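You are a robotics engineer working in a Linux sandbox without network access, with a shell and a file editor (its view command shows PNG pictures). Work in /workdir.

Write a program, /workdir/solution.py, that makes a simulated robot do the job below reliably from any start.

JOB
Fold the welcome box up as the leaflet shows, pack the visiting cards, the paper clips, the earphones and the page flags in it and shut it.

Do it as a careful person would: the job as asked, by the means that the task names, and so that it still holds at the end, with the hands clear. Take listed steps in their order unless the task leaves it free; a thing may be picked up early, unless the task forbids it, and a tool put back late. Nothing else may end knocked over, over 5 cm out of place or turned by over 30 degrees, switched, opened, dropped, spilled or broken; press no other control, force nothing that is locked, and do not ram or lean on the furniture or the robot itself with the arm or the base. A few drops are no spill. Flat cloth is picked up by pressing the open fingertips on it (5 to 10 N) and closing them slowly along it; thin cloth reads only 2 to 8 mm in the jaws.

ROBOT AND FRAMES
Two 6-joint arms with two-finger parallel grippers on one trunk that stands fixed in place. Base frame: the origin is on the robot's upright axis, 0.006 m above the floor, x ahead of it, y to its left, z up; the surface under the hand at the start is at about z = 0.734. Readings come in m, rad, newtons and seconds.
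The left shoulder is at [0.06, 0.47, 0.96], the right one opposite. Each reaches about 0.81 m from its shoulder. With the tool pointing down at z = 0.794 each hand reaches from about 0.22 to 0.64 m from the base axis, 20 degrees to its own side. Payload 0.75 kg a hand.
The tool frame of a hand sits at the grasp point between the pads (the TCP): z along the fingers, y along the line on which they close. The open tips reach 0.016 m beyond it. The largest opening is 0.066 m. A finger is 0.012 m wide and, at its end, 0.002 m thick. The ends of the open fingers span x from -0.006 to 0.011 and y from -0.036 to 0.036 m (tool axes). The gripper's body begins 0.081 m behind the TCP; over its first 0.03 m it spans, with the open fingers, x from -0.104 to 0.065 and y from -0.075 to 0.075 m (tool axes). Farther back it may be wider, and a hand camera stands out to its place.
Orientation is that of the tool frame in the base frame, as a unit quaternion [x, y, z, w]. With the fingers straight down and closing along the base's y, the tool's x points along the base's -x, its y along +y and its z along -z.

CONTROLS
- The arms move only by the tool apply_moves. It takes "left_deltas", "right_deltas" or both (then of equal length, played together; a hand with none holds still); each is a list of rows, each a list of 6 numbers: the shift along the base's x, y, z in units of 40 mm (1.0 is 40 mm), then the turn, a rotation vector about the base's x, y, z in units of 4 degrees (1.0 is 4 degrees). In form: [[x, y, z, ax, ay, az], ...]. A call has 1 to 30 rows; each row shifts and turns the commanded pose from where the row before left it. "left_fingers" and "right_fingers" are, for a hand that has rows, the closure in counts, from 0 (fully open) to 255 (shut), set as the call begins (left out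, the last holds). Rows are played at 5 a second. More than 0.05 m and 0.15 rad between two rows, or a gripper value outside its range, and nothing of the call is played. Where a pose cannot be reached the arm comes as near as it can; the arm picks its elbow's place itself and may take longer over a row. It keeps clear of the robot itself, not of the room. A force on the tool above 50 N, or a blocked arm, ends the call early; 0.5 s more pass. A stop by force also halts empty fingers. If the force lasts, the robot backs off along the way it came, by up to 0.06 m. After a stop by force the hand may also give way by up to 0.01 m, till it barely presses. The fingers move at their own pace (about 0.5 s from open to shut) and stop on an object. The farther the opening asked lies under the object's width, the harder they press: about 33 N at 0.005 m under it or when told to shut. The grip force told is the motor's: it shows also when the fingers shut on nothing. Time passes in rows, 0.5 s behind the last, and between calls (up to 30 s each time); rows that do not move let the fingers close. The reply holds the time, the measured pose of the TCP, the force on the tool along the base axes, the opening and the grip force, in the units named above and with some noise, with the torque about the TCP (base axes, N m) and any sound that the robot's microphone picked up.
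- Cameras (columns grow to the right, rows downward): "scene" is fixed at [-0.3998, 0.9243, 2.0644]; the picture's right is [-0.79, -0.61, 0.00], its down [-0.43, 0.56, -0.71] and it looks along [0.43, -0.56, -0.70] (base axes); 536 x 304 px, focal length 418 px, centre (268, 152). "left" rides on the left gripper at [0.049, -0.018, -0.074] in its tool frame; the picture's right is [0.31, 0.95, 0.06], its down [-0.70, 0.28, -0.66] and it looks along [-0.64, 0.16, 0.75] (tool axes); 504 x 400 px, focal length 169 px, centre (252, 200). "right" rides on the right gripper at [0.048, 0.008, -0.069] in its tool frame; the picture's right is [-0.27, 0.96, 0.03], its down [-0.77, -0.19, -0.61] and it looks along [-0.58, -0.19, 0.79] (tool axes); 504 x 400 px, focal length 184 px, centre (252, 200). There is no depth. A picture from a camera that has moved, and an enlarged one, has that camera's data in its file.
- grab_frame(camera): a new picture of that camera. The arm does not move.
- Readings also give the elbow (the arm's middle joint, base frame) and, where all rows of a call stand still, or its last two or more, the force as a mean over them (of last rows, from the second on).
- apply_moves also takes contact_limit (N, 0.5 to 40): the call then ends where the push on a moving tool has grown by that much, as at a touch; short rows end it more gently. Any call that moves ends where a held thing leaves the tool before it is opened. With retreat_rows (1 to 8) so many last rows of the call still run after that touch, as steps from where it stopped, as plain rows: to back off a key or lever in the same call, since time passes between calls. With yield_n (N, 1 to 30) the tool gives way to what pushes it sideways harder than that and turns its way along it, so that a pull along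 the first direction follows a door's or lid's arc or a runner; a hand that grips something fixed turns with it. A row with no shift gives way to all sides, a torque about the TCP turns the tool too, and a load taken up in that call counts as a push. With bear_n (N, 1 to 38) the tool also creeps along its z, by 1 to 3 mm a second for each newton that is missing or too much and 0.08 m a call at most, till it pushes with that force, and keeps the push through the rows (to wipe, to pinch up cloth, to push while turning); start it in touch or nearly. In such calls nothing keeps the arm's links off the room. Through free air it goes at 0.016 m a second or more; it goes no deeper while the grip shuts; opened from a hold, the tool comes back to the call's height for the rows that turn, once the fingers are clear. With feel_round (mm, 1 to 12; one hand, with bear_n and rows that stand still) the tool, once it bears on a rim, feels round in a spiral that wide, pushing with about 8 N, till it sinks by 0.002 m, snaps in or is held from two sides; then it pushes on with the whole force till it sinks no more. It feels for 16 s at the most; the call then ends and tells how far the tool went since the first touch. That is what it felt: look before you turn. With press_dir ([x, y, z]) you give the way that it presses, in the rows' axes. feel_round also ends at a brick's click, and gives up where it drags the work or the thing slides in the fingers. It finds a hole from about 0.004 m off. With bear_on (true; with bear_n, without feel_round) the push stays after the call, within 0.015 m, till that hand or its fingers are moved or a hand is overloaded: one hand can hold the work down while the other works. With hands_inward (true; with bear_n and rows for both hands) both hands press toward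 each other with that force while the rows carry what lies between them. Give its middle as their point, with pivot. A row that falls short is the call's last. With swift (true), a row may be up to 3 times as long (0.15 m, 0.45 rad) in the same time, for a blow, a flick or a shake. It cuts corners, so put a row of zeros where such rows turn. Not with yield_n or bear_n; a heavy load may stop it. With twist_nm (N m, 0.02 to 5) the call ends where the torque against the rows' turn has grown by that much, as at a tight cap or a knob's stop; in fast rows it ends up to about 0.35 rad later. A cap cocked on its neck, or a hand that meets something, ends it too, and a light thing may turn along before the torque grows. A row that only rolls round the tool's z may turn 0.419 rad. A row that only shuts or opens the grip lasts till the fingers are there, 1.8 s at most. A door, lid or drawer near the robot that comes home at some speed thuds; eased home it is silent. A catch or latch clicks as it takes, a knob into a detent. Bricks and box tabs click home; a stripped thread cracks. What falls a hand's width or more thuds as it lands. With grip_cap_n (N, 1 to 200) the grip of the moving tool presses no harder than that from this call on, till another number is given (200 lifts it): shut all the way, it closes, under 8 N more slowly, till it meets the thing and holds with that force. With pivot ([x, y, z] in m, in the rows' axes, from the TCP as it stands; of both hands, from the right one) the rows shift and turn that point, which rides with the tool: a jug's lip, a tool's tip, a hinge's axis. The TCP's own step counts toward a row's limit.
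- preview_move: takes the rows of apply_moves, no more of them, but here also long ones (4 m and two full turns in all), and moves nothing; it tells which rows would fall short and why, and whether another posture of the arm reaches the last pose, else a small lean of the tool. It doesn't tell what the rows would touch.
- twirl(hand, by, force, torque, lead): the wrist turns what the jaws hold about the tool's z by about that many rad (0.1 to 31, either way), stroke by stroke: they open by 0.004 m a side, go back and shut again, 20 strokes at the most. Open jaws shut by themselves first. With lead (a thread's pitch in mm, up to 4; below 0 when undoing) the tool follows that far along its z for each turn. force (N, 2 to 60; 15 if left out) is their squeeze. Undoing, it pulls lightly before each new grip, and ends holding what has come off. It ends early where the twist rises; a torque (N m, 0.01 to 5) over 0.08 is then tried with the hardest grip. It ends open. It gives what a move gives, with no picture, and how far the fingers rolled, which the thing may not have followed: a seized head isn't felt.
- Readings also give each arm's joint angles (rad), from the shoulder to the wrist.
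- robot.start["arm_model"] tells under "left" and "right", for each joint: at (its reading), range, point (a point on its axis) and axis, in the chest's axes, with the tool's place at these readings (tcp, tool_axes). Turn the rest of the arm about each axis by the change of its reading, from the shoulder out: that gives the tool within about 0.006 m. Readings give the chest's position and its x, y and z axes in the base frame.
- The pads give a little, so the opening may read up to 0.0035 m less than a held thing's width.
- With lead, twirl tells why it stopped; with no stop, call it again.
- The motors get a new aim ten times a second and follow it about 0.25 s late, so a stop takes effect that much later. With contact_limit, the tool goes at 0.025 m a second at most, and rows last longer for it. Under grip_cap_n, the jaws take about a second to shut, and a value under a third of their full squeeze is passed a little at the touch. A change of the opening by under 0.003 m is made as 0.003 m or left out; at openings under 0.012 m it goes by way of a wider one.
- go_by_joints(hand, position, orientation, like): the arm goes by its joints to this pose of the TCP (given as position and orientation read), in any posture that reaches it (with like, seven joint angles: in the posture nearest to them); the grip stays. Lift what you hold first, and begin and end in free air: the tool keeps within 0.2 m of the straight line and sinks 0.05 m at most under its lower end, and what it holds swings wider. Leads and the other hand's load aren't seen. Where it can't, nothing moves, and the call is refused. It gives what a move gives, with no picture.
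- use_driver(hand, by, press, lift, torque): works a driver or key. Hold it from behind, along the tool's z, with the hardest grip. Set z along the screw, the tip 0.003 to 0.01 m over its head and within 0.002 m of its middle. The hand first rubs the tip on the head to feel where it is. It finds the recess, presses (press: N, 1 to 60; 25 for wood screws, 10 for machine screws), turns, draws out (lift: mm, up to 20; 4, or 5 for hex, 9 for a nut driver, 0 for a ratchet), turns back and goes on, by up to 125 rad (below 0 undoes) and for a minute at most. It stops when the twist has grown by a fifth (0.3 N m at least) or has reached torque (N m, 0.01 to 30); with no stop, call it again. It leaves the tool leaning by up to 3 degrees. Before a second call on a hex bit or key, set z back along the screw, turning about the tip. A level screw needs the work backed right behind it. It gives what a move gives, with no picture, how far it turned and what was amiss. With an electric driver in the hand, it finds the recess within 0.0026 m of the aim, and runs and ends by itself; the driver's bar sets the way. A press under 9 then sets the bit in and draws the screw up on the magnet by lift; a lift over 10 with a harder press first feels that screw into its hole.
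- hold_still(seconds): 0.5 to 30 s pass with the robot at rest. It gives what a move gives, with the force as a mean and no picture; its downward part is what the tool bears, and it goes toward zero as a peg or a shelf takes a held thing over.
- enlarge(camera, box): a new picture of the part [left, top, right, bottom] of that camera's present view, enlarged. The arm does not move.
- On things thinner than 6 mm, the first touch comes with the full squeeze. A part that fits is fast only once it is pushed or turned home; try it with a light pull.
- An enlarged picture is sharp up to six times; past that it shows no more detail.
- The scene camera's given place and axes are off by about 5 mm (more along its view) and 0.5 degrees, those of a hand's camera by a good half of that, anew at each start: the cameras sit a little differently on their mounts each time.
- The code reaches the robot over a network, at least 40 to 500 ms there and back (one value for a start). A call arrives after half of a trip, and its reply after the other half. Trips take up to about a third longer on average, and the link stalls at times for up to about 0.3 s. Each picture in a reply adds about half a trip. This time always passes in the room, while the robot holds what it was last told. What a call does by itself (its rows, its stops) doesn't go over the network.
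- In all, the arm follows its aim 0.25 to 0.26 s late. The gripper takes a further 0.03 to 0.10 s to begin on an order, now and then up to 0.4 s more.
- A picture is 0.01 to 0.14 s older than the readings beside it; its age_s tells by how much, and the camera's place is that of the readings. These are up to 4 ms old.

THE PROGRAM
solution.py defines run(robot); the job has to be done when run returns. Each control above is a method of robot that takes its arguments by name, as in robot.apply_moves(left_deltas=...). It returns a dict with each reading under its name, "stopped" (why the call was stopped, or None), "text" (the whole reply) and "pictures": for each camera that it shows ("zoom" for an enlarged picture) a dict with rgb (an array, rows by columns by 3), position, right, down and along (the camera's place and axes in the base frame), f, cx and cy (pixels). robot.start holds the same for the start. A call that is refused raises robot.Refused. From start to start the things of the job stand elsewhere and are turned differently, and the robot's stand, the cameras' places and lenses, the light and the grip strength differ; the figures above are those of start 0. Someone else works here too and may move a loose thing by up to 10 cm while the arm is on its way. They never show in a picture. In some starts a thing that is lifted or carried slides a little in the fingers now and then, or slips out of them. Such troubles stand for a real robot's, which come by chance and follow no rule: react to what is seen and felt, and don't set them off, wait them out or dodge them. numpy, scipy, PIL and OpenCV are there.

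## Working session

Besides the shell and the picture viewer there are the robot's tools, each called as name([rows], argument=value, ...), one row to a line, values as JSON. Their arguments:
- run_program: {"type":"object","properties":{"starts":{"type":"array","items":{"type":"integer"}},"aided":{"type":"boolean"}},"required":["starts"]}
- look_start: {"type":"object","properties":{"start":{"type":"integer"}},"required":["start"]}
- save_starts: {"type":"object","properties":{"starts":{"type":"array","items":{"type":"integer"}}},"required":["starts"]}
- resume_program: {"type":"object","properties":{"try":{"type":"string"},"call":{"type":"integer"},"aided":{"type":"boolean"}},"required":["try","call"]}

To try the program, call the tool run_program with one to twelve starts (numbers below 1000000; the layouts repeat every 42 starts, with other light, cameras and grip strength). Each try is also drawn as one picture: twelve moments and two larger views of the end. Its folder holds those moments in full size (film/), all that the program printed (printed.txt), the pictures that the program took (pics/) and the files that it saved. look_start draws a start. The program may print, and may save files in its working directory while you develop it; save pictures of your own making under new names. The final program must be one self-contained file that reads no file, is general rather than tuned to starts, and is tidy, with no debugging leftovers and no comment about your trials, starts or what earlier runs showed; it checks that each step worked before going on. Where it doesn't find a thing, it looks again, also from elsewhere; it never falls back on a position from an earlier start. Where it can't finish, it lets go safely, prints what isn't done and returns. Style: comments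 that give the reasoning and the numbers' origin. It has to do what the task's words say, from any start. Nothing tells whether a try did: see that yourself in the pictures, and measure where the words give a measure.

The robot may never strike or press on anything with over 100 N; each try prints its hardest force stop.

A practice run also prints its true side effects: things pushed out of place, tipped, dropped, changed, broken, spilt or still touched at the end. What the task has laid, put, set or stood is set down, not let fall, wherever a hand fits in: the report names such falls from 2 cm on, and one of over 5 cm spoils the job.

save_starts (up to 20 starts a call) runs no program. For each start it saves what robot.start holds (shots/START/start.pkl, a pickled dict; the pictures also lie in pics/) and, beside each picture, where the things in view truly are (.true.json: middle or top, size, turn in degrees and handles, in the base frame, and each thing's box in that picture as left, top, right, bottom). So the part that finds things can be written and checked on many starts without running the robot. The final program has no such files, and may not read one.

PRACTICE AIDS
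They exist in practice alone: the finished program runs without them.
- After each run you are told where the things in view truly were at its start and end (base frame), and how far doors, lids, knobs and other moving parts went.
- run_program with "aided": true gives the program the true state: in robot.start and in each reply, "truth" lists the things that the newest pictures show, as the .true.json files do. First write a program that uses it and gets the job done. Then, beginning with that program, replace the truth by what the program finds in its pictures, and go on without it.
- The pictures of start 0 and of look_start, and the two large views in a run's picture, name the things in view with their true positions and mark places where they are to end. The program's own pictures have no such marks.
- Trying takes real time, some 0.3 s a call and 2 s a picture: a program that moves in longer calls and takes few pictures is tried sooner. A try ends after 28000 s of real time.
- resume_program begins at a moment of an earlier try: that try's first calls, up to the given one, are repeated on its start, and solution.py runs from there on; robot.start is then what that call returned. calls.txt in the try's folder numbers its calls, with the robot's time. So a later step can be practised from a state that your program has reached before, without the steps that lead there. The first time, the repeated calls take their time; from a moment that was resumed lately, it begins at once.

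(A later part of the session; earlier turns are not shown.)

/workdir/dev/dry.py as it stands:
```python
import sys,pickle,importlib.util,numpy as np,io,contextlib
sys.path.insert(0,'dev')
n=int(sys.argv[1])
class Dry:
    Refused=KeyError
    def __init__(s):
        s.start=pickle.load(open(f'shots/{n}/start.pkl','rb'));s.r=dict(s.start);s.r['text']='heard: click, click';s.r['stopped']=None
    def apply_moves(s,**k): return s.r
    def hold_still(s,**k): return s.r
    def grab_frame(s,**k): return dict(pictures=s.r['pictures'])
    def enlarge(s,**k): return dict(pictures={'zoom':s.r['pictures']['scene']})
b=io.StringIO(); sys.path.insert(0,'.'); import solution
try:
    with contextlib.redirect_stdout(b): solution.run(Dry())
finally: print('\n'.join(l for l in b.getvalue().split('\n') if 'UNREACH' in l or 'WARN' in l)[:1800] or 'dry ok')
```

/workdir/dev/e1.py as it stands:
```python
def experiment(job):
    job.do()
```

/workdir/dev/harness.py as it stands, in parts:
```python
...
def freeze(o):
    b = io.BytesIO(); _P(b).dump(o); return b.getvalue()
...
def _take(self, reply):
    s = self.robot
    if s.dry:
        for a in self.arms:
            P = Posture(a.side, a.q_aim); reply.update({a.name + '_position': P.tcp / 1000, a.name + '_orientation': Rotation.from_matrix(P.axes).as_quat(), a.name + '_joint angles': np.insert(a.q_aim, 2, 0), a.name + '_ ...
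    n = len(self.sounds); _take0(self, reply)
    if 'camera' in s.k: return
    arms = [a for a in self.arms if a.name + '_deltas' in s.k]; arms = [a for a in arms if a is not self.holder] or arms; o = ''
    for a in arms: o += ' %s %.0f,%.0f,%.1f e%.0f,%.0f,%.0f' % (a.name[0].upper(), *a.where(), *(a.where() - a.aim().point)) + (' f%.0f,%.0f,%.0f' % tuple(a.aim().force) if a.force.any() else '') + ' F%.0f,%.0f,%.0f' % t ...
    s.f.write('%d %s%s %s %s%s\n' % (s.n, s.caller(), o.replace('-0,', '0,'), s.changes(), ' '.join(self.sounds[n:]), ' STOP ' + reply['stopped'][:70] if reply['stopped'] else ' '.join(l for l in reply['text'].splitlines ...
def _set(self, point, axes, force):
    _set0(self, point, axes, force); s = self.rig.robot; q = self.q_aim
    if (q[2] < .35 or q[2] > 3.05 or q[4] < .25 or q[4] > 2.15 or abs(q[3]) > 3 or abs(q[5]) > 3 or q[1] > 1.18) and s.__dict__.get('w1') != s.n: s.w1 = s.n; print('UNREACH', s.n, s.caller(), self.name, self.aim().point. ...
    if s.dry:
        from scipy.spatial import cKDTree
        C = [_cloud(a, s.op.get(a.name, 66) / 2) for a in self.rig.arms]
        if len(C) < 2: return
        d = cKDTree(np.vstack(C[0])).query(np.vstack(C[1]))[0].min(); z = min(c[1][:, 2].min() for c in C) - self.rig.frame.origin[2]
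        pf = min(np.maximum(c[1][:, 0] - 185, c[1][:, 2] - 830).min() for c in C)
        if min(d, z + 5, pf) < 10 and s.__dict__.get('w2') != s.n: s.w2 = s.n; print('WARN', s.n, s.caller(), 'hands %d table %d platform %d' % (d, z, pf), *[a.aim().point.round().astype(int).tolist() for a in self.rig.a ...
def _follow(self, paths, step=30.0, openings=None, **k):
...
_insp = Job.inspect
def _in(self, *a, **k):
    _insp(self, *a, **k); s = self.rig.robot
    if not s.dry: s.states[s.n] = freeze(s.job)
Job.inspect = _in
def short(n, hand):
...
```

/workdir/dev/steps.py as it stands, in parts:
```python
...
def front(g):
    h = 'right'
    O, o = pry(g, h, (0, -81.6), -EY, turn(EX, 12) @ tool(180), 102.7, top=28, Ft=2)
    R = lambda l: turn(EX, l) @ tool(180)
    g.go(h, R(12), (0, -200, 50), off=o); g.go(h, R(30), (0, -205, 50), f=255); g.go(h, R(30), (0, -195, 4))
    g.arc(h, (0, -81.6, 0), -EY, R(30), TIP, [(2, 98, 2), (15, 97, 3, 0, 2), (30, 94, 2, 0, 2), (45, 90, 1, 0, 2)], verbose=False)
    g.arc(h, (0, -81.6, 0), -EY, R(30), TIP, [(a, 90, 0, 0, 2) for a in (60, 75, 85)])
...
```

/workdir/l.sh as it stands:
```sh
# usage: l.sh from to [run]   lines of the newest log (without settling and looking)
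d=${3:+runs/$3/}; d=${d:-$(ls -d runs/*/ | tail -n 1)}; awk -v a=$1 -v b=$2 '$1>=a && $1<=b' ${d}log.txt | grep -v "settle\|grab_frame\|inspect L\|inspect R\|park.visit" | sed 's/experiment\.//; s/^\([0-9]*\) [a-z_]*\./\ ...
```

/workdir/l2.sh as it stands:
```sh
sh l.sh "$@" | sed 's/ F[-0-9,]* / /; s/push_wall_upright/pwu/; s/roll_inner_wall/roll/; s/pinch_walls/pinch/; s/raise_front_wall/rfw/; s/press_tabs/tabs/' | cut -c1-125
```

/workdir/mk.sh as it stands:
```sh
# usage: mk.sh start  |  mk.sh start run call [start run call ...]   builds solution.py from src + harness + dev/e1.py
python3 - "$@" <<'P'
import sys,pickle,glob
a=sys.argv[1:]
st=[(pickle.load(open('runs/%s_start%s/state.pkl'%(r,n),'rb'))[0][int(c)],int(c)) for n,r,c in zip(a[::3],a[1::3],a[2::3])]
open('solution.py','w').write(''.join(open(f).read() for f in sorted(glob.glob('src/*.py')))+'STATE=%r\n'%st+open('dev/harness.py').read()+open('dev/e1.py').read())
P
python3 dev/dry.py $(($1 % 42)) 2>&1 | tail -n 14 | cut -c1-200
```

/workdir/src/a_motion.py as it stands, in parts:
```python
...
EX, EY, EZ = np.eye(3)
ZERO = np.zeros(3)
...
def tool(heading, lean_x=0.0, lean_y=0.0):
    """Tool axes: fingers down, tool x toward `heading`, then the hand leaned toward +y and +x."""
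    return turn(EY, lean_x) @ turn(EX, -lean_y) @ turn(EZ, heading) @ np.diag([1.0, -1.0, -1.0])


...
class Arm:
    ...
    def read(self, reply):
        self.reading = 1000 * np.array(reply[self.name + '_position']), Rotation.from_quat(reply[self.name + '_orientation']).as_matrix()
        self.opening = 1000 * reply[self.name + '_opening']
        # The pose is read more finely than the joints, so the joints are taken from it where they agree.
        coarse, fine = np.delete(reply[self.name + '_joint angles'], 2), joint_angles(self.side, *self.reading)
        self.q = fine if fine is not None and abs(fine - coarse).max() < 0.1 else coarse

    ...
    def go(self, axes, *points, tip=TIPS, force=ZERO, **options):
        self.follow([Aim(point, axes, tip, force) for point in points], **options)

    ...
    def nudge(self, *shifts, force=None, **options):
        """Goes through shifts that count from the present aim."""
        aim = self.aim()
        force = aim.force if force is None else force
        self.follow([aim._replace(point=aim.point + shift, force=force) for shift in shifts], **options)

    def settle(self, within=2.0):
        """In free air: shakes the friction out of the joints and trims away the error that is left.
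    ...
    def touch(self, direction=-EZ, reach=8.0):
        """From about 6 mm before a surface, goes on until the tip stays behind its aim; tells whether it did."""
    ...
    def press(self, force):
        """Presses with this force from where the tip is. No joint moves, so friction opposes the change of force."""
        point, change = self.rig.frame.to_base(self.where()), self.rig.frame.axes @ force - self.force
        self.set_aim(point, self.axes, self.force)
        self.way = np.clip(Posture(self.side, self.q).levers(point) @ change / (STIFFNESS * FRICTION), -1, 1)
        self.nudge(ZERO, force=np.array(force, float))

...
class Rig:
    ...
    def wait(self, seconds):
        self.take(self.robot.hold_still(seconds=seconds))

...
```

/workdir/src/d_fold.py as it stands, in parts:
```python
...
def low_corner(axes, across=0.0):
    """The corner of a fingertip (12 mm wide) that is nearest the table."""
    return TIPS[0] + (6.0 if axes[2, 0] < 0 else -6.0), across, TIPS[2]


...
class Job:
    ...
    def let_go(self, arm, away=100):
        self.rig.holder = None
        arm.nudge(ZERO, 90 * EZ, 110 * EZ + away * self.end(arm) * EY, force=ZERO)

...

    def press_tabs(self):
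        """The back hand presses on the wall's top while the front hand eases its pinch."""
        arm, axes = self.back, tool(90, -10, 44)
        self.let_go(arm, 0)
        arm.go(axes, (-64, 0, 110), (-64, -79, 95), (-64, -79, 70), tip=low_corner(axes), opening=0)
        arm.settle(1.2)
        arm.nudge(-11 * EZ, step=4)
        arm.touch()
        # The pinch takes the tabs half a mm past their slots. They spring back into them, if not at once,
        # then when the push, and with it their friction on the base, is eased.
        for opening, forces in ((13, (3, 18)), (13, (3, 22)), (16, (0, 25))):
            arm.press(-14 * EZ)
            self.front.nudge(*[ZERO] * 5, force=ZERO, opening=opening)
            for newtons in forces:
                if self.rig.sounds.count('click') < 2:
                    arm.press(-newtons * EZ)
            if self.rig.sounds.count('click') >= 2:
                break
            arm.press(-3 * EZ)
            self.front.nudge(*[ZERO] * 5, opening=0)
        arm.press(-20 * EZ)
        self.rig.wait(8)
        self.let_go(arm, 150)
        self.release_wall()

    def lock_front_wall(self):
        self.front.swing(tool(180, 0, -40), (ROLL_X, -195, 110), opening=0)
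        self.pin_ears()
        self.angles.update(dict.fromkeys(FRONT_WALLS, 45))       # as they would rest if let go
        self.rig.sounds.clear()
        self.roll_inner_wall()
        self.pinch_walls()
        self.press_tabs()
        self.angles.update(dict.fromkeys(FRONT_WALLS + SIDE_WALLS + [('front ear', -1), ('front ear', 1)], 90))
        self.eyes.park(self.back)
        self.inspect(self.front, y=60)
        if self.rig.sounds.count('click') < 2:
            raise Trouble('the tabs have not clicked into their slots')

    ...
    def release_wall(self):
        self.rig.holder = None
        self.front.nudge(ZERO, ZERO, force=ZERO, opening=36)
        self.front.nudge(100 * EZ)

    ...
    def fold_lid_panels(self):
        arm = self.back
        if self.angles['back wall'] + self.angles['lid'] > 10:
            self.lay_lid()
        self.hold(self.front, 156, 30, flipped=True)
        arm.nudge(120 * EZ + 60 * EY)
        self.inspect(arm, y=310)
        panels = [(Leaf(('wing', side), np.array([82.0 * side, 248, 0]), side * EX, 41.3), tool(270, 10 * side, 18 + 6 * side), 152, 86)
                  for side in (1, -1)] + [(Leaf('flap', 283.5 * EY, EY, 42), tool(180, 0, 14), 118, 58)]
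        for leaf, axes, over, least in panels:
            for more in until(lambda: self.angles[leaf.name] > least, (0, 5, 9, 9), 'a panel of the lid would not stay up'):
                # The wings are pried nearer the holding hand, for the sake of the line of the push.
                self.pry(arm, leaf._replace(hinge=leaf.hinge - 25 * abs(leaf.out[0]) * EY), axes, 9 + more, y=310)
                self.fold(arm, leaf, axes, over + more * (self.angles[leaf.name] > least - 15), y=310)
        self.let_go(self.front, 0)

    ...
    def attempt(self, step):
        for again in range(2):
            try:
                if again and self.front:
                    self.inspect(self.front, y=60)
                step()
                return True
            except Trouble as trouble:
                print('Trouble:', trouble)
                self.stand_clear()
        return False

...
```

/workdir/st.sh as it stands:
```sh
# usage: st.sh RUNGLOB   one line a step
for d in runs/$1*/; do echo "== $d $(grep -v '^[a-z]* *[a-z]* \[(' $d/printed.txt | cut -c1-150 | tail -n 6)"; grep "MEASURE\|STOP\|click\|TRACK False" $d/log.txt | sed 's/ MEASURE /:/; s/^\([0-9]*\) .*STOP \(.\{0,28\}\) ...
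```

run_program(starts=[0,2,5,16,3], aided=true)

```text
start 0: the program crashed; ended at 1919 s after 794 calls; force stops 0; side effects: none; picture: runs/068_start0/film.png
truly, at the start (base frame, m): welcome box middle [0.337, -0.112, 0.735], turned -9.0 degrees; visiting cards middle [0.523, 0.282, 0.744], turned 97.0 degrees; welcome box inside top [0.337, -0.11, 0.736], turned -9.0 degrees; paper clips middle [0.379, 0.316, 0.743], turned -16.0 degrees; earphones middle [0.54, -0.362, 0.744], turned 134.0 degrees; page flags middle [0.365, -0.359, 0.743], turned -128.0 degrees; welcome box lid middle [0.371, 0.093, 0.735], turned to 0.0 degrees (shut 90.0, open 0.0); welcome box left lid wing middle [0.272, 0.112, 0.735], turned to 0.0 degrees (shut 90.0, open 0.0); welcome box lid flap middle [0.387, 0.188, 0.735], turned to 0.0 degrees (shut 90.0, open 0.0); welcome box back wall middle [0.354, -0.007, 0.735], turned to -0.0 degrees (shut 90.0, open 0.0); welcome box left back ear middle [0.245, 0.011, 0.735], turned to 0.0 degrees (shut 90.0, open 0.0); welcome box right lid wing middle [0.471, 0.079, 0.735], turned to 0.0 degrees (shut 90.0, open 0.0); welcome box right back ear middle [0.464, -0.026, 0.735], turned to 0.0 degrees (shut 90.0, open 0.0); welcome box left side middle [0.227, -0.093, 0.735], turned to -0.0 degrees (shut 90.0, open 0.0); welcome box right front ear middle [0.429, -0.236, 0.735], turned to -0.0 degrees (shut 90.0, open 0.0); welcome box inner wall middle [0.31, -0.271, 0.735], turned to 0.0 degrees (shut 90.0, open 0.0)
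truly, at the end (base frame, m): welcome box middle [0.406, 0.006, 0.735], turned 0.0 degrees; visiting cards middle [0.431, 0.037, 0.747], turned -180.0 degrees; welcome box inside top [0.406, 0.008, 0.736], turned 0.0 degrees; paper clips middle [0.602, 0.294, 0.743], turned -180.0 degrees; earphones middle [0.54, -0.362, 0.744], turned 134.0 degrees; page flags middle [0.443, -0.366, 0.743], turned -91.0 degrees; welcome box wall top middle [0.407, -0.072, 0.785], turned to 79.9 degrees (shut 90.0, open 0.0); welcome box inner wall middle [0.407, -0.068, 0.761], turned to 99.1 degrees (shut 90.0, open 0.0); welcome box right side middle [0.493, 0.007, 0.76], turned to 88.7 degrees (shut 90.0, open 0.0); welcome box front wall middle [0.407, -0.076, 0.76], turned to 89.5 degrees (shut 90.0, open 0.0); welcome box right back ear middle [0.466, 0.085, 0.76], turned to 89.8 degrees (shut 90.0, open 0.0); welcome box left side middle [0.319, 0.006, 0.76], turned to 88.7 degrees (shut 90.0, open 0.0); welcome box left back ear middle [0.347, 0.085, 0.76], turned to 89.6 degrees (shut 90.0, open 0.0); welcome box back wall middle [0.406, 0.107, 0.751], turned to 41.0 degrees (shut 90.0, open 0.0); welcome box right lid wing middle [0.487, 0.173, 0.833], turned to 93.8 degrees (shut 90.0, open 0.0); welcome box lid middle [0.406, 0.183, 0.817], turned to -0.3 degrees (shut 90.0, open 0.0)
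truly, parts that move: welcome box lid turns from 90 (shut) to 0 (open) degrees: 0 at the start, -1.3 to 13.4 on the way, -0.3 at the end; welcome box left lid wing turns from 90 (shut) to 0 (open) degrees: 0 at the start, 0 to 166 on the way, 99.7 at the end; welcome box lid flap turns from 90 (shut) to 0 (open) degrees: 0 at the start, 0 to 125.1 on the way, 73.9 at the end; welcome box back wall turns from 90 (shut) to 0 (open) degrees: -0 at the start, -0.4 to 90.6 on the way, 41 at the end; welcome box left back ear turns from 90 (shut) to 0 (open) degrees: 0 at the start, 0 to 150.1 on the way, 89.6 at the end; welcome box right lid wing turns from 90 (shut) to 0 (open) degrees: 0 at the start, 0 to 157 on the way, 93.8 at the end; welcome box right back ear turns from 90 (shut) to 0 (open) degrees: 0 at the start, 0 to 150.4 on the way, 89.8 at the end; welcome box left side turns from 90 (shut) to 0 (open) degrees: -0 at the start, -0 to 131.1 on the way, 88.7 at the end
Traceback (most recent call last):
  File "solution.py", line 1782, in run
    try: experiment(job)
         ~~~~~~~~~~^^^^^
  File "solution.py", line 1815, in experiment
    job.do()
    ~~~~~~^^
  File "solution.py", line 1421, in do
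    while steps and self.attempt(steps[0][1]):
                    ~~~~~~~~~~~~^^^^^^^^^^^^^
  File "solution.py", line 1408, in attempt
    step()
    ~~~~^^
  File "solution.py", line 1308, in pack
    packer.take_stock(self.inspect(self.front, y=30))
    ~~~~~~~~~~~~~~~~~^^^^^^^^^^^^^^^^^^^^^^^^^^^^^^^^
  File "solution.py", line 1637, in take_stock
    found = [find_pack([view], slot.name, self.goal_in(slot, PACKS[slot.name]), (25, 25, 25), 1000) for view in views]
                                                                                                                ^^^^^
TypeError: 'NoneType' object is not iterable

start 2: the program crashed; ended at 1522 s after 666 calls; force stops 0; side effects: none; picture: runs/068_start2/film.png
truly, at the start (base frame, m): welcome box middle [0.438, -0.068, 0.74], turned 163.0 degrees; visiting cards middle [0.3, -0.51, 0.749], turned -170.0 degrees; welcome box inside top [0.437, -0.069, 0.741], turned 163.0 degrees; paper clips middle [0.506, -0.385, 0.748], turned 129.0 degrees; earphones middle [0.575, 0.241, 0.749], turned -27.0 degrees; page flags middle [0.601, 0.379, 0.747], turned -44.0 degrees; welcome box right front ear middle [0.364, 0.068, 0.74], turned to -0.0 degrees (shut 90.0, open 0.0); welcome box right side middle [0.332, -0.034, 0.74], turned to 0.0 degrees (shut 90.0, open 0.0); welcome box lid middle [0.376, -0.265, 0.74], turned to 0.0 degrees (shut 90.0, open 0.0); welcome box left lid wing middle [0.471, -0.299, 0.74], turned to 0.0 degrees (shut 90.0, open 0.0); welcome box front wall middle [0.47, 0.034, 0.74], turned to -0.0 degrees (shut 90.0, open 0.0); welcome box wall top middle [0.478, 0.06, 0.74], turned to -0.0 degrees (shut 90.0, open 0.0); welcome box back wall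 middle [0.406, -0.169, 0.74], turned to -0.0 degrees (shut 90.0, open 0.0); welcome box inner wall middle [0.486, 0.087, 0.74], turned to 0.0 degrees (shut 90.0, open 0.0); welcome box left back ear middle [0.512, -0.202, 0.74], turned to 0.0 degrees (shut 90.0, open 0.0); welcome box lid flap middle [0.347, -0.357, 0.74], turned to 0.0 degrees (shut 90.0, open 0.0)
truly, at the end (base frame, m): welcome box middle [0.407, -0.004, 0.74], turned 179.0 degrees; visiting cards middle [0.432, -0.034, 0.752], turned -1.0 degrees; welcome box inside top [0.407, -0.006, 0.741], turned 179.0 degrees; paper clips middle [0.591, -0.435, 0.748], turned -91.0 degrees; earphones middle [0.575, 0.241, 0.749], turned -27.0 degrees; page flags middle [0.601, 0.379, 0.747], turned -44.0 degrees; welcome box wall top middle [0.408, 0.074, 0.79], turned to 80.1 degrees (shut 90.0, open 0.0); welcome box inner wall middle [0.408, 0.071, 0.766], turned to 98.9 degrees (shut 90.0, open 0.0); welcome box front wall middle [0.408, 0.078, 0.765], turned to 89.5 degrees (shut 90.0, open 0.0); welcome box left side middle [0.494, -0.005, 0.765], turned to 88.7 degrees (shut 90.0, open 0.0); welcome box lid flap middle [0.403, -0.232, 0.89], turned to 70.8 degrees (shut 90.0, open 0.0); welcome box left back ear middle [0.465, -0.084, 0.765], turned to 89.3 degrees (shut 90.0, open 0.0); welcome box right side middle [0.32, -0.003, 0.765], turned to 88.7 degrees (shut 90.0, open 0.0); welcome box right back ear middle [0.346, -0.083, 0.765], turned to 87.4 degrees (shut 90.0, open 0.0); welcome box back wall middle [0.405, -0.105, 0.756], turned to 40.6 degrees (shut 90.0, open 0.0); welcome box left lid wing middle [0.486, -0.173, 0.838], turned to 90.1 degrees (shut 90.0, open 0.0)
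truly, parts that move: welcome box right front ear turns from 90 (shut) to 0 (open) degrees: -0 at the start, -7.2 to 129.2 on the way, 89.6 at the end; welcome box right side turns from 90 (shut) to 0 (open) degrees: 0 at the start, 0 to 131.9 on the way, 88.7 at the end; welcome box lid turns from 90 (shut) to 0 (open) degrees: 0 at the start, -1.1 to 13.5 on the way, -0.2 at the end; welcome box left lid wing turns from 90 (shut) to 0 (open) degrees: 0 at the start, 0 to 150.8 on the way, 90.1 at the end; welcome box front wall turns from 90 (shut) to 0 (open) degrees: -0 at the start, -0 to 93.1 on the way, 89.5 at the end; welcome box wall top turns from 90 (shut) to 0 (open) degrees: -0 at the start, -0 to 98.5 on the way, 80.1 at the end; welcome box back wall turns from 90 (shut) to 0 (open) degrees: -0 at the start, -0.5 to 90.8 on the way, 40.6 at the end; welcome box inner wall turns from 90 (shut) to 0 (open) degrees: 0 at the start, 0 to 114.4 on the way, 98.9 at the end
UNREACH 374 fold_back_wall.tuck_ears right [58. 43. 28.] [0.84, 1.19, 0.59, 0.28, 1.05, -0.88]
Traceback (most recent call last):
  File "solution.py", line 1782, in run
    try: experiment(job)
         ~~~~~~~~~~^^^^^
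  File "solution.py", line 1815, in experiment
    job.do()
    ~~~~~~^^
  File "solution.py", line 1421, in do
    while steps and self.attempt(steps[0][1]):
                    ~~~~~~~~~~~~^^^^^^^^^^^^^
  File "solution.py", line 1408, in attempt
    step()
    ~~~~^^
  File "solution.py", line 1308, in pack
    packer.take_stock(self.inspect(self.front, y=30))
    ~~~~~~~~~~~~~~~~~^^^^^^^^^^^^^^^^^^^^^^^^^^^^^^^^
  File "solution.py", line 1637, in take_stock
    found = [find_pack([view], slot.name, self.goal_in(slot, PACKS[slot.name]), (25, 25, 25), 1000) for view in views]
                                                                                                                ^^^^^
TypeError: 'NoneType' object is not iterable

start 5: the program crashed; ended at 1680 s after 775 calls; force stops 0; side effects: none; picture: runs/068_start5/film.png
truly, at the start (base frame, m): welcome box middle [0.331, -0.079, 0.738], turned 9.0 degrees; visiting cards middle [0.397, 0.296, 0.746], turned -75.0 degrees; welcome box inside top [0.331, -0.078, 0.739], turned 9.0 degrees; paper clips middle [0.385, 0.443, 0.746], turned 97.0 degrees; earphones middle [0.391, -0.354, 0.748], turned -80.0 degrees; page flags middle [0.495, -0.264, 0.746], turned 5.0 degrees; welcome box right lid wing middle [0.397, 0.145, 0.738], turned to 0.0 degrees (shut 90.0, open 0.0); welcome box lid middle [0.298, 0.125, 0.738], turned to 0.0 degrees (shut 90.0, open 0.0); welcome box lid flap middle [0.283, 0.221, 0.738], turned to 0.0 degrees (shut 90.0, open 0.0); welcome box right back ear middle [0.424, 0.043, 0.738], turned to 0.0 degrees (shut 90.0, open 0.0); welcome box front wall middle [0.348, -0.184, 0.738], turned to -0.0 degrees (shut 90.0, open 0.0); welcome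 box back wall middle [0.314, 0.026, 0.738], turned to -0.0 degrees (shut 90.0, open 0.0); welcome box wall top middle [0.352, -0.212, 0.738], turned to -0.0 degrees (shut 90.0, open 0.0); welcome box left side middle [0.221, -0.097, 0.738], turned to -0.0 degrees (shut 90.0, open 0.0); welcome box left front ear middle [0.238, -0.203, 0.738], turned to -0.0 degrees (shut 90.0, open 0.0); welcome box inner wall middle [0.357, -0.239, 0.738], turned to 0.0 degrees (shut 90.0, open 0.0)
truly, at the end (base frame, m): welcome box middle [0.4, 0.0, 0.738], turned 0.0 degrees; visiting cards middle [0.429, 0.028, 0.749], turned 179.0 degrees; welcome box inside top [0.4, 0.001, 0.739], turned 0.0 degrees; paper clips middle [0.385, 0.443, 0.746], turned 97.0 degrees; earphones middle [0.391, -0.358, 0.748], turned -79.0 degrees; page flags middle [0.493, -0.35, 0.746], turned -90.0 degrees; welcome box wall top middle [0.4, -0.079, 0.788], turned to 78.9 degrees (shut 90.0, open 0.0); welcome box inner wall middle [0.4, -0.075, 0.764], turned to 100.1 degrees (shut 90.0, open 0.0); welcome box front wall middle [0.4, -0.082, 0.763], turned to 89.5 degrees (shut 90.0, open 0.0); welcome box right side middle [0.487, -0.001, 0.763], turned to 88.7 degrees (shut 90.0, open 0.0); welcome box lid flap middle [0.402, 0.224, 0.891], turned to 71.9 degrees (shut 90.0, open 0.0); welcome box right back ear middle [0.46, 0.078, 0.763], turned to 89.6 degrees (shut 90.0, open 0.0); welcome box left side middle [0.314, 0.0, 0.763], turned to 90.8 degrees (shut 90.0, open 0.0); welcome box left back ear middle [0.342, 0.079, 0.762], turned to 89.8 degrees (shut 90.0, open 0.0); welcome box back wall middle [0.401, 0.1, 0.754], turned to 41.6 degrees (shut 90.0, open 0.0); welcome box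 right lid wing middle [0.482, 0.164, 0.838], turned to 95.1 degrees (shut 90.0, open 0.0)
truly, parts that move: welcome box right lid wing turns from 90 (shut) to 0 (open) degrees: 0 at the start, 0 to 158.7 on the way, 95.1 at the end; welcome box lid turns from 90 (shut) to 0 (open) degrees: 0 at the start, -1.2 to 13.4 on the way, 0 at the end; welcome box lid flap turns from 90 (shut) to 0 (open) degrees: 0 at the start, 0 to 121.8 on the way, 71.9 at the end; welcome box right back ear turns from 90 (shut) to 0 (open) degrees: 0 at the start, 0 to 150 on the way, 89.6 at the end; welcome box front wall turns from 90 (shut) to 0 (open) degrees: -0 at the start, -0 to 93.9 on the way, 89.5 at the end; welcome box back wall turns from 90 (shut) to 0 (open) degrees: -0 at the start, -0.5 to 90.5 on the way, 41.6 at the end; welcome box wall top turns from 90 (shut) to 0 (open) degrees: -0 at the start, -0 to 92.9 on the way, 78.9 at the end; welcome box left side turns from 90 (shut) to 0 (open) degrees: -0 at the start, -0 to 130.8 on the way, 90.8 at the end
Trouble: the tabs have not clicked into their slots
Traceback (most recent call last):
  File "solution.py", line 1782, in run
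    try: experiment(job)
         ~~~~~~~~~~^^^^^
  File "solution.py", line 1815, in experiment
    job.do()
    ~~~~~~^^
  File "solution.py", line 1421, in do
    while steps and self.attempt(steps[0][1]):
                    ~~~~~~~~~~~~^^^^^^^^^^^^^
  File "solution.py", line 1408, in attempt
    step()
    ~~~~^^
  File "solution.py", line 1308, in pack
    packer.take_stock(self.inspect(self.front, y=30))
    ~~~~~~~~~~~~~~~~~^^^^^^^^^^^^^^^^^^^^^^^^^^^^^^^^
  File "solution.py", line 1637, in take_stock
    found = [find_pack([view], slot.name, self.goal_in(slot, PACKS[slot.name]), (25, 25, 25), 1000) for view in views]
                                                                                                                ^^^^^
TypeError: 'NoneType' object is not iterable

start 16: the program ran to its end; ended at 837 s after 403 calls; force stops 0; side effects: none; picture: runs/068_start16/film.png
truly, at the start (base frame, m): welcome box middle [0.366, -0.017, 0.749], turned -2.0 degrees; visiting cards middle [0.567, 0.383, 0.758], turned -18.0 degrees; welcome box inside top [0.366, -0.015, 0.751], turned -2.0 degrees; paper clips middle [0.58, -0.365, 0.757], turned 79.0 degrees; earphones middle [0.421, -0.372, 0.759], turned 132.0 degrees; page flags middle [0.61, 0.256, 0.756], turned 101.0 degrees; welcome box back wall middle [0.371, 0.089, 0.749], turned to -0.0 degrees (shut 90.0, open 0.0); welcome box left back ear middle [0.26, 0.093, 0.749], turned to 0.0 degrees (shut 90.0, open 0.0); welcome box lid middle [0.375, 0.19, 0.749], turned to 0.0 degrees (shut 90.0, open 0.0); welcome box left lid wing middle [0.274, 0.197, 0.749], turned to 0.0 degrees (shut 90.0, open 0.0); welcome box left side middle [0.255, -0.013, 0.749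], turned to 0.0 degrees (shut 90.0, open 0.0); welcome box right back ear middle [0.482, 0.084, 0.749], turned to 0.0 degrees (shut 90.0, open 0.0); welcome box right lid wing middle [0.476, 0.189, 0.749], turned to 0.0 degrees (shut 90.0, open 0.0); welcome box lid flap middle [0.379, 0.286, 0.749], turned to 0.0 degrees (shut 90.0, open 0.0); welcome box inner wall middle [0.36, -0.179, 0.749], turned to 0.0 degrees (shut 90.0, open 0.0); welcome box wall top middle [0.361, -0.151, 0.749], turned to -0.0 degrees (shut 90.0, open 0.0)
truly, at the end (base frame, m): welcome box middle [0.414, -0.011, 0.749], turned -1.0 degrees; visiting cards middle [0.567, 0.383, 0.758], turned -18.0 degrees; welcome box inside top [0.414, -0.009, 0.751], turned -1.0 degrees; paper clips middle [0.58, -0.365, 0.757], turned 79.0 degrees; earphones middle [0.421, -0.372, 0.759], turned 132.0 degrees; page flags middle [0.61, 0.256, 0.756], turned 101.0 degrees; welcome box lid flap middle [0.422, 0.293, 0.75], turned to 0.9 degrees (shut 90.0, open 0.0); fuse module middle [0.5, 0.489, 0.766], turned -39.0 degrees; fuse block middle [0.403, 0.545, 0.758], turned -79.0 degrees; welcome box lid middle [0.419, 0.196, 0.749], turned to 0.0 degrees (shut 90.0, open 0.0); welcome box left lid wing middle [0.318, 0.202, 0.75], turned to 1.3 degrees (shut 90.0, open 0.0); mains module middle [0.598, 0.483, 0.766], turned -121.0 degrees; end block middle [0.44, 0.622, 0.763], turned -36.0 degrees; welcome box right lid wing middle [0.52, 0.197, 0.749], turned to 0.3 degrees (shut 90.0, open 0.0); welcome box wall top middle [0.412, -0.122, 0.792], turned to 28.2 degrees (shut 90.0, open 0.0); welcome box inner wall middle [0.412, -0.101, 0.807], turned to 70.6 degrees (shut 90.0, open 0.0)
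truly, parts that move: welcome box back wall turns from 90 (shut) to 0 (open) degrees: -0 at the start, -2.4 to 0.3 on the way, -0.1 at the end; welcome box left back ear turns from 90 (shut) to 0 (open) degrees: 0 at the start, 0 to 132.1 on the way, 77.8 at the end; welcome box lid turns from 90 (shut) to 0 (open) degrees: 0 at the start, 0 to 0 on the way, 0 at the end; welcome box left lid wing turns from 90 (shut) to 0 (open) degrees: 0 at the start, 0 to 1.3 on the way, 1.3 at the end; welcome box left side turns from 90 (shut) to 0 (open) degrees: 0 at the start, 0 to 133 on the way, 79.3 at the end; welcome box right back ear turns from 90 (shut) to 0 (open) degrees: 0 at the start, 0 to 131.9 on the way, 77.7 at the end; welcome box right lid wing turns from 90 (shut) to 0 (open) degrees: 0 at the start, 0 to 0.3 on the way, 0.3 at the end; welcome box lid flap turns from 90 (shut) to 0 (open) degrees: 0 at the start, 0 to 1.2 on the way, 0.9 at the end
Trouble: the tabs have not clicked into their slots
Trouble: the tabs have not clicked into their slots
Not done: lock its tabs; fold the back wall up; fold the lid's wings and flap; stand the lid up; pack the four things; shut the lid

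start 3: the program crashed; ended at 1578 s after 680 calls; force stops 0; side effects: none; picture: runs/068_start3/film.png
truly, at the start (base frame, m): welcome box middle [0.453, -0.006, 0.747], turned -17.0 degrees; visiting cards middle [0.322, 0.34, 0.755], turned 41.0 degrees; welcome box inside top [0.453, -0.004, 0.748], turned -17.0 degrees; paper clips middle [0.472, -0.326, 0.755], turned 147.0 degrees; earphones middle [0.338, 0.235, 0.756], turned 179.0 degrees; page flags middle [0.531, -0.269, 0.754], turned 163.0 degrees; welcome box left back ear middle [0.377, 0.128, 0.747], turned to 0.0 degrees (shut 90.0, open 0.0); welcome box left side middle [0.346, 0.027, 0.747], turned to 0.0 degrees (shut 90.0, open 0.0); welcome box left front ear middle [0.315, -0.076, 0.747], turned to -0.0 degrees (shut 90.0, open 0.0); welcome box left lid wing middle [0.418, 0.225, 0.747], turned to 0.0 degrees (shut 90.0, open 0.0); welcome box inner wall middle [0.406, -0.16, 0.747], turned to 0.0 degrees (shut 90.0, open 0.0); welcome box wall top middle [0.414, -0.134, 0.747], turned to -0.0 degrees (shut 90.0, open 0.0); welcome box front wall middle [0.422, -0.107, 0.747], turned to -0.0 degrees (shut 90.0, open 0.0); welcome box back wall middle [0.484, 0.096, 0.747], turned to -0.0 degrees (shut 90.0, open 0.0); welcome box lid middle [0.513, 0.193, 0.747], turned to 0.0 degrees (shut 90.0, open 0.0); welcome box right front ear middle [0.528, -0.141, 0.747], turned to -0.0 degrees (shut 90.0, open 0.0)
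truly, at the end (base frame, m): welcome box middle [0.398, -0.002, 0.747], turned -1.0 degrees; visiting cards middle [0.419, 0.024, 0.758], turned 179.0 degrees; welcome box inside top [0.398, 0.0, 0.748], turned -1.0 degrees; paper clips middle [0.472, -0.326, 0.755], turned 147.0 degrees; earphones middle [0.335, 0.409, 0.756], turned 1.0 degrees; page flags middle [0.531, -0.269, 0.754], turned 163.0 degrees; welcome box wall top middle [0.397, -0.08, 0.796], turned to 89.0 degrees (shut 90.0, open 0.0); welcome box inner wall middle [0.398, -0.077, 0.772], turned to 90.1 degrees (shut 90.0, open 0.0); welcome box front wall middle [0.397, -0.084, 0.771], turned to 89.4 degrees (shut 90.0, open 0.0); welcome box right side middle [0.485, -0.003, 0.771], turned to 90.7 degrees (shut 90.0, open 0.0); welcome box lid flap middle [0.401, 0.225, 0.897], turned to 72.8 degrees (shut 90.0, open 0.0); welcome box right back ear middle [0.458, 0.076, 0.771], turned to 88.6 degrees (shut 90.0, open 0.0); welcome box left side middle [0.312, -0.001, 0.771], turned to 90.7 degrees (shut 90.0, open 0.0); welcome box left back ear middle [0.341, 0.078, 0.771], turned to 88.8 degrees (shut 90.0, open 0.0); welcome box back wall middle [0.4, 0.098, 0.763], turned to 40.9 degrees (shut 90.0, open 0.0); welcome box right lid wing middle [0.482, 0.164, 0.845], turned to 90.8 degrees (shut 90.0, open 0.0)
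truly, parts that move: welcome box left back ear turns from 90 (shut) to 0 (open) degrees: 0 at the start, 0 to 149.5 on the way, 88.8 at the end; welcome box left side turns from 90 (shut) to 0 (open) degrees: 0 at the start, 0 to 132.1 on the way, 90.7 at the end; welcome box left front ear turns from 90 (shut) to 0 (open) degrees: -0 at the start, -14.6 to 129.9 on the way, 89.6 at the end; welcome box left lid wing turns from 90 (shut) to 0 (open) degrees: 0 at the start, 0 to 161.3 on the way, 96.7 at the end; welcome box inner wall turns from 90 (shut) to 0 (open) degrees: 0 at the start, -0.3 to 110.7 on the way, 90.1 at the end; welcome box wall top turns from 90 (shut) to 0 (open) degrees: -0 at the start, -0 to 98.5 on the way, 89 at the end; welcome box front wall turns from 90 (shut) to 0 (open) degrees: -0 at the start, -0 to 92.9 on the way, 89.4 at the end; welcome box back wall turns from 90 (shut) to 0 (open) degrees: -0 at the start, -0.4 to 90.6 on the way, 40.9 at the end
Traceback (most recent call last):
  File "solution.py", line 1782, in run
    try: experiment(job)
         ~~~~~~~~~~^^^^^
  File "solution.py", line 1815, in experiment
    job.do()
    ~~~~~~^^
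  File "solution.py", line 1421, in do
    while steps and self.attempt(steps[0][1]):
                    ~~~~~~~~~~~~^^^^^^^^^^^^^
  File "solution.py", line 1408, in attempt
    step()
    ~~~~^^
  File "solution.py", line 1308, in pack
    packer.take_stock(self.inspect(self.front, y=30))
    ~~~~~~~~~~~~~~~~~^^^^^^^^^^^^^^^^^^^^^^^^^^^^^^^^
  File "solution.py", line 1637, in take_stock
    found = [find_pack([view], slot.name, self.goal_in(slot, PACKS[slot.name]), (25, 25, 25), 1000) for view in views]
                                                                                                                ^^^^^
TypeError: 'NoneType' object is not iterable
```

```bash
cd /workdir && python3 - <<'EOF'
h=open('dev/harness.py').read()
h=h.replace("""    _insp(self, *a, **k); s = self.rig.robot
    if not s.dry: s.states[s.n] = freeze(s.job)
""","""    v = _insp(self, *a, **k); s = self.rig.robot
    if not s.dry: s.states[s.n] = freeze(s.job)
    return v
""")
h=h.replace("""    try: experiment(job)
""","""    try: experiment(job)
    except Exception as e:
        if s.dry: raise
        import traceback; traceback.print_exc(file=s.f); print('CRASH', s.n, repr(e)[:150])
""")
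open('dev/harness.py','w').write(h)
EOF
sh st.sh 068 | grep -v "^ \|TypeError" | cut -c1-900; sh l2.sh 262 335 068_start16 | grep -v "pwu\|pin_ears\|rfw\|insist" | head -60
```

```text
== runs/068_start0/     packer.take_stock(self.inspect(self.front, y=30))
234:LS=11/13 250:RS=28/28 276:LS=80/78 293:RS=76/78 304:LS=74/74 304:LB=78/77 317:RS=72/74 317:RB=78/77 341:LS=74/74 341:LF=78/78 353:RS=74/75 353:RF=76/78 368:WT=16/14 385:FW=55/54 410:STOP(stopped in row 3 (right hand) 413:STOP(stopped in row 2 (right hand) 416:STOP(stopped in row 2 (right hand) 455:click click 478:LB=74/76 478:RB=74/76 490:RB=88/90 501:LB=88/90 535:BW=41/41 LID=0/-0 582:RW=27/30 595:RW=94/94 610:LW=9/13 623:LW=86/92 638:LW=86/96 653:LW=86/99 668:LW=102/100 682:FL=16/13 695:FL=70/74 739:BW=40/42 LID=2/0 753:BW=39/41 LID=2/0 
== runs/068_start16/ Trouble: the tabs have not clicked into their slots
Trouble: the tabs have not clicked into their slots
Not done: lock its tabs; fold the back wall up; fold the lid's wings and flap; stand the lid up; pack the four things; shut the lid
99:LS=10/10 114:RS=30/28 139:LS=78/79 154:RS=78/79 165:LS=74/75 165:LB=78/78 177:RS=74/75 177:RB=80/78 200:LS=74/75 200:LF=76/77 213:RS=74/75 213:RF=78/78 227:WT=16/14 243:FW=53/54 266:STOP(stopped in row 3 (right hand) 288:STOP(stopped in row 2 (right hand) 
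== runs/068_start2/     packer.take_stock(self.inspect(self.front, y=30))
142:RS=15/15 161:LS=28/26 188:RS=76/78 204:LS=78/77 215:RS=72/74 215:RB=74/76 227:LS=72/73 227:LB=78/78 248:RS=74/74 248:RF=78/77 260:LS=72/73 260:LF=78/78 275:WT=17/13 292:FW=52/53 316:STOP(stopped in row 2 (left hand)) 319:STOP(stopped in row 2 (left hand)) 321:STOP(stopped in row 3 (left hand)) 326:STOP(stopped in row 1 (left hand)) 349:click click 370:RB=68/70 370:LB=68/70 381:LB=86/89 392:RB=84/88 426:BW=42/90 LID=-2/-0 470:LW=26/30 485:LW=90/90 503:RW=8/14 519:RW=39/36 534:RW=88/92 549:FL=19/16 564:FL=68/71 608:BW=40/90 LID=1/0 621:BW=40/41 LID=-2/0 
== runs/068_start3/     packer.take_stock(self.inspect(self.front, y=30))
181:LS=9/11 198:RS=27/28 221:LS=78/78 238:RS=78/78 249:LS=74/74 249:LB=76/77 261:RS=74/75 261:RB=78/78 284:LS=74/75 284:LF=76/77 296:RS=76/75 296:RF=76/78 311:WT=14/15 330:FW=52/53 355:STOP(stopped in row 2 (right hand) 356:STOP(stopped in row 1 (right hand) 359:STOP(stopped in row 3 (right hand) 378:click click 399:LB=70/72 399:RB=76/75 410:RB=86/89 421:LB=86/89 454:BW=36/37 LID=1/-0 500:RW=26/28 515:RW=90/91 532:LW=15/12 546:LW=84/85 558:LW=102/97 572:FL=19/14 584:FL=68/73 625:BW=38/91 LID=5/0 638:BW=40/41 LID=-1/0 
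== runs/068_start5/     packer.take_stock(self.inspect(self.front, y=30))
186:LS=10/13 201:RS=31/29 227:LS=80/78 244:RS=76/79 256:LS=74/74 256:LB=76/78 267:RS=72/76 267:RB=78/78 289:LS=76/74 289:LF=74/76 300:RS=74/75 300:RF=76/78 316:WT=16/14 334:FW=54/54 359:STOP(stopped in row 2 (right hand) 491:click click 512:LB=76/78 512:RB=76/78 522:RB=88/90 533:LB=86/90 568:BW=39/41 LID=3/0 610:RW=34/32 624:RW=92/95 638:LW=11/11 652:LW=88/91 666:FL=19/13 678:FL=68/72 719:BW=39/90 LID=4/0 733:BW=37/42 LID=3/0 
262 roll R 37,-45,67.7 e-1,2,0 f0,3,-3 w51.2 WT55 IW13 
263 roll R 37,-42,57.6 e-1,2,2 f0,2,-3 w48.0 WT67 IW16 
264 roll R 37,-42,46.2 e-1,2,3 f0,1,-3 w44.8 RB86 WT72 IW31 
266 roll R 39,-46,35.0 e1,3,3 f0,0,-2 w40.0 LS90 RS90 LB88 RB87 IW50 STOP stopped in row 3 (right hand): the held thing left 
267 roll R 39,-45,34.6 e1,4,3 f0,0,-2 w40.0 LS92 RS92 IW49 
269 roll R 39,-53,27.9 e1,2,3 f0,0,-2 w31.2 WT74 IW66 tab-43.2,14.1 
271 roll R 38,-57,21.9 e0,3,1 f0,-1,-1 w28.0 WT76 IW73 tab-49.7,9.4 
273 pinch R 34,-75,9.2 e-4,-2,-10 f0,0,-10 w22.0 LB87 IW89 tab-63.2,3.8 
274 tilt R 34,-74,5.9 e-4,0,-3 f0,0,-3 LB88 IW88 tab-62.8,3.9 
275 tilt R 35,-79,5.5 e-3,-3,-0 f0,0,-3 w8.4 RB87 WT68 IW112 tab-75.6,3.3 box-2,-2,0 
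276 tilt R 35,-79,5.7 e-3,-1,0 f0,0,-3 WT64 IW116 tab-75.6,3.7 
277 pinch R 35,-79,5.7 e0,0,-0 f0,0,-8 WT66 IW114 tab-75.6,3.5 
278 let_go L 1,77,145.3 e0,1,-4 LS91 LB78 RB78 
279 tabs L -70,-74,59.5 e-6,5,-10 w0.0 box-2,-1,0 
283 tabs L -63,-80,61.4 e1,-1,2 
284 touch L -64,-80,53.5 e0,-1,3 tab-75.6,3.5 
285 press L -69,-81,52.8 e-5,-1,-1 f0,0,-14 
286 tabs R 35,-77,5.6 e0,1,-0 w13.2 RS91 WT69 IW107 tab-71.9,3.3 box-2,-2,0 
287 press L -70,-84,54.7 e0,-2,2 f0,0,-3 LS88 RS88 FW89 WT66 IW106 tab-68.7,4.2 
288 press L -71,-81,51.7 e-1,2,-3 f0,0,-18 FW90 WT67 IW111 tab-73.4,3.5 box-2,0,0 STOP stopped in row 2 (right hand): the hel
289 press L -72,-82,50.6 e-2,2,-4 f0,0,-18 tab-73.4,3.4 
290 press L -72,-83,51.1 e0,-1,1 f0,0,-3 IW110 tab-73.4,3.5 
291 tabs R 35,-75,4.9 e1,3,-1 w8.4 WT68 IW112 tab-75.7,3.3 box-2,2,0 
292 press L -72,-82,49.3 e0,1,-2 f0,0,-14 tab-75.5,3.3 
293 tabs R 35,-75,5.0 e1,4,-1 w13.6 IW108 tab-72.3,3.4 box-1,1,0 
294 press L -73,-82,49.5 e0,0,0 f0,0,-3 IW109 tab-72.9,3.4 box-1,1,-1 
295 press L -73,-82,49.4 e1,1,-0 f0,0,-22 tab-72.8,3.3 
296 press L -73,-82,49.3 e-1,0,-0 f0,0,-3 IW108 tab-72.9,3.4 
297 tabs R 35,-75,4.8 e0,3,-1 w8.4 WT71 IW109 tab-75.6,3.0 box-1,2,0 
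298 press L -74,-81,49.1 e0,1,-0 f0,0,-14 tab-75.6,2.9 box-2,2,-1 
299 tabs R 36,-73,4.8 e1,5,-1 w16.4 WT69 IW107 tab-72.2,3.4 box-3,4,0 
300 press L -73,-82,49.5 e0,-1,1 FW89 WT67 IW106 tab-69.3,4.0 box0,0,-3 
301 press L -74,-81,49.5 e0,1,-0 f0,0,-25 LF91 RF91 FW90 IW105 tab-69.1,3.7 box0,-1,-3 
302 press L -74,-81,49.7 e-1,0,0 f0,0,-3 LF90 RF90 WT68 tab-69.3,3.9 box0,0,-3 
303 tabs R 35,-75,5.0 e1,3,-1 w8.4 WT69 IW111 tab-75.6,3.2 box0,3,-2 
304 press L -75,-80,48.4 e0,1,-1 f0,0,-20 tab-75.5,3.2 box-1,3,-2 
305 tabs tab-75.6,3.2 
306 let_go L -74,69,157.7 e0,0,-2 tab-75.5,3.2 box-1,4,-2 
307 release_wall R 35,-74,5.1 e0,4,-1 w36.4 LF89 RF89 FW87 WT58 IW89 tab-49.1,14.3 box-1,-8,-2 
308 release_wall R 35,-76,107.8 e0,2,2 WT55 IW90 BW-2 tab-48.4,15.4 box-1,-11,-2 tilt3 
313 TRACK True err 9,2,1.0 at 419,-11,0 t680
314 stand_clear L -30,414,219.7 e0,1,-0 w66.0 box-9,-2,-1 
315 stand_clear L -30,414,219.7 e0,1,-0 
317 stand_clear R 21,-46,175.6 e1,1,3 w65.6 
318 stand_clear R 21,-46,175.6 e1,1,3 
323 TRACK True err 9,2,1.0 at 419,-11,0 t695
324 lock_front_wall R 40,-195,113.4 e2,0,3 w0.0 
335 press L -2,73,37.0 e0,-1,-0 f0,-2,-27 LB91 RB91 
```

```bash
cd /workdir && for s in 5:360:390 0:440:460 3:368:382; do IFS=: read a b c <<< "$s"; echo == $a; sh l2.sh $b $c 068_start$a | grep "touch\|press\|tabs" | cut -c1-110| head -14; done; grep -n "pinch\|tilt R" runs/068_start0/log.txt | wc -l
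```

```text
== 5
383 tabs L -69,-73,59.9 e-5,6,-10 w0.0 IW108 tab-75.5,2.9 
388 tabs L -65,-79,60.0 e-1,0,1 
389 touch L -66,-80,52.3 e-2,-1,2 
390 press L -70,-81,50.7 e-4,-1,-2 f0,0,-14 tab-75.6,2.8 
== 0
444 tabs L -65,-78,56.6 e-1,1,-2 
445 touch L -64,-83,52.7 e0,-4,3 tab-75.7,3.1 
446 press L -64,-82,51.7 e0,0,-1 f0,0,-14 tab-75.6,3.1 
447 tabs R 38,-78,3.2 e0,1,-1 w13.2 LS89 RS89 WT78 IW101 tab-74.4,2.2 
448 press L -65,-84,52.8 e0,-2,1 f0,0,-3 tab-74.4,2.3 
449 press L -65,-84,51.0 e0,0,-2 f0,0,-18 
450 press L -64,-85,52.3 e1,-1,1 f0,0,-3 WT79 IW100 tab-74.4,2.2 
451 tabs R 38,-77,3.4 e0,2,-1 w8.4 IW101 tab-75.7,2.1 box3,6,0 
452 press L -65,-84,49.6 e-1,1,-3 f0,0,-14 IW102 
453 tabs R 38,-76,3.4 e0,3,-1 w13.2 IW100 tab-74.4,2.1 
454 press L -64,-85,50.1 e1,-1,1 f0,0,-3 tab-74.3,2.2 
455 press L -65,-85,48.8 e0,0,-1 f0,0,-22 WT80 IW99 tab-74.3,2.0 click click
456 press L -65,-85,49.0 e0,0,0 f0,0,-20 
457 tabs 
== 3
371 tabs L -68,-74,62.8 e-4,5,-7 w0.0 tab-75.6,3.0 
375 tabs L -64,-79,62.1 e0,0,3 
376 touch L -66,-79,54.6 e-2,0,5 
377 press L -70,-79,54.1 e-4,1,-1 f0,0,-14 WT78 IW102 tab-75.5,2.2 
378 tabs R 37,-80,1.9 e-2,-2,-8 w12.8 WT82 IW98 tab-75.4,1.8 box-1,-3,-1 click click
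379 press L -72,-75,51.6 e-2,3,-2 f0,0,-20 WT94 IW86 
380 tabs 
17
```

```bash
cd /workdir && grep -h PACK runs/068_start*/log.txt | grep -v "1/4 " | cut -d' ' -f3- | tr '\n' ';'; echo; grep -h PACK runs/068_start*/log.txt | grep "1/4 " | cut -d' ' -f3,5 | tr '\n' ';'; python3 - <<'EOF'
s=open('src/d_fold.py').read()
a=s.index("    def press_tabs(self):"); b=s.index("    def lock_front_wall(self):")
s=s[:a]+'''    def tabs_are_in(self):
        return self.rig.sounds.count('click') >= 2

    def press_tabs(self):
        """The back hand presses on the wall's top while the front hand eases its pinch.

        The sloping end of the fingertips rests on the top's inner edge: farther out, it would load the front wall only.
        """
        arm, axes, down = self.back, tool(90, -17, 35), np.array([0.1, -0.15, -1.0])
        self.let_go(arm, 0)
        arm.go(axes, (-64, 0, 100), (-64, -40, 75), (-64, -72, 72), tip=low_corner(axes), step=15, opening=0)
        arm.settle(1.2)
        arm.nudge(-15 * EZ, step=4)
        arm.touch()
        # The pinch takes the tabs half a mm past their slots. They spring back into them, if not at once,
        # then when the push, and with it their friction on the base, is eased.
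        for newtons in (14, 18, 22, 22):
            arm.press(newtons * down)
            self.front.nudge(*[ZERO] * 5, force=ZERO, opening=13)
            if not self.tabs_are_in():
                arm.press(4 * down)
                arm.press((newtons + 4) * down)
            if self.tabs_are_in():
                break
            self.front.nudge(*[ZERO] * 5, opening=0)
        arm.press(23 * down)
        self.rig.wait(10)
        self.let_go(arm, 150)
        self.release_wall()

'''+s[b:]
s=s.replace("if self.rig.sounds.count('click') < 2:\n            raise","if not self.tabs_are_in():\n            raise")
s=s.replace("152, 86)","157, 81)").replace("for again in range(2):","for again in range(3):")
open('src/d_fold.py','w').write(s)
h=open('dev/harness.py').read()
h=h.replace(" and 'joints allow' not in l)[:200]",")[:260]")
open('dev/harness.py','w').write(h)
open('dev/e1.py','w').write('def experiment(job):\n    job.press_tabs()\n')
EOF
sed -i 's/if min(d, z + 5, pf) < 10/if min(d - 15, z + 5, pf) < 10/' dev/harness.py; sh mk.sh 16 068 277; sed -i 's/if min(d - 15, z + 5, pf) < 10/if min(d, z + 5, pf) < 10/' dev/harness.py
```

```text
cards 2/20 0.94 err 1,-4,-1 size 1,-0;cards 2/20 0.20 err 7,-49,1 size 0,8;cards 1/130 0.35 err 0,-7,-0 size 0,-6;cards 1/130 0.24 err 13,-52,12 size -3,2;cards 2/20 0.90 err 0,-5,0 size -0,-0;flags 2/20 0.92 err -4,-5,1 size -1,0;clips 2/20 0.94 err 0,-3,0 size -1,-0;cards 2/20 0.77 err 1,-4,0 size -0,-0;clips 2/20 0.93 err 5,5,1 size 0,0;cards 2/20 0.99 err 7,3,0 size 0,2;cards 2/20 0.95 err 4,1,0 size -1,-0;hones 2/20 0.90 err 5,2,0 size 0,-1;cards 2/20 1.00 err 3,2,0 size -1,-0;cards 2/20 0.83 err 4,1,0 size -0,1;flags 2/20 0.82 err 7,1,0 size 0,1;cards 2/20 0.84 err 4,2,0 size -1,2;
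cards 0.94;cards 0.24;cards 0.91;flags 0.93;clips 0.96;cards 0.71;clips 0.95;cards 0.99;cards 0.92;hones 0.88;cards 1.00;cards 0.84;flags 0.82;cards 0.82;WARN 278 experiment.press_tabs hands 24 table 86 platform 59 [-64, -51, 74] [35, -79, 6]
WARN 280 experiment.press_tabs hands 20 table 86 platform 58 [-64, -72, 68] [35, -79, 6]
WARN 281 experiment.press_tabs hands 21 table 70 platform 54 [-64, -72, 51] [35, -79, 6]
WARN 282 press_tabs.press hands 21 table 70 platform 54 [-64, -72, 51] [35, -79, 6]
WARN 283 experiment.press_tabs hands 21 table 70 platform 54 [-64, -72, 51] [35, -79, 6]
WARN 284 press_tabs.press hands 21 table 70 platform 54 [-64, -72, 51] [35, -79, 6]
WARN 286 press_tabs.let_go hands 21 table 70 platform 54 [-64, -72, 51] [35, -79, 6]
```

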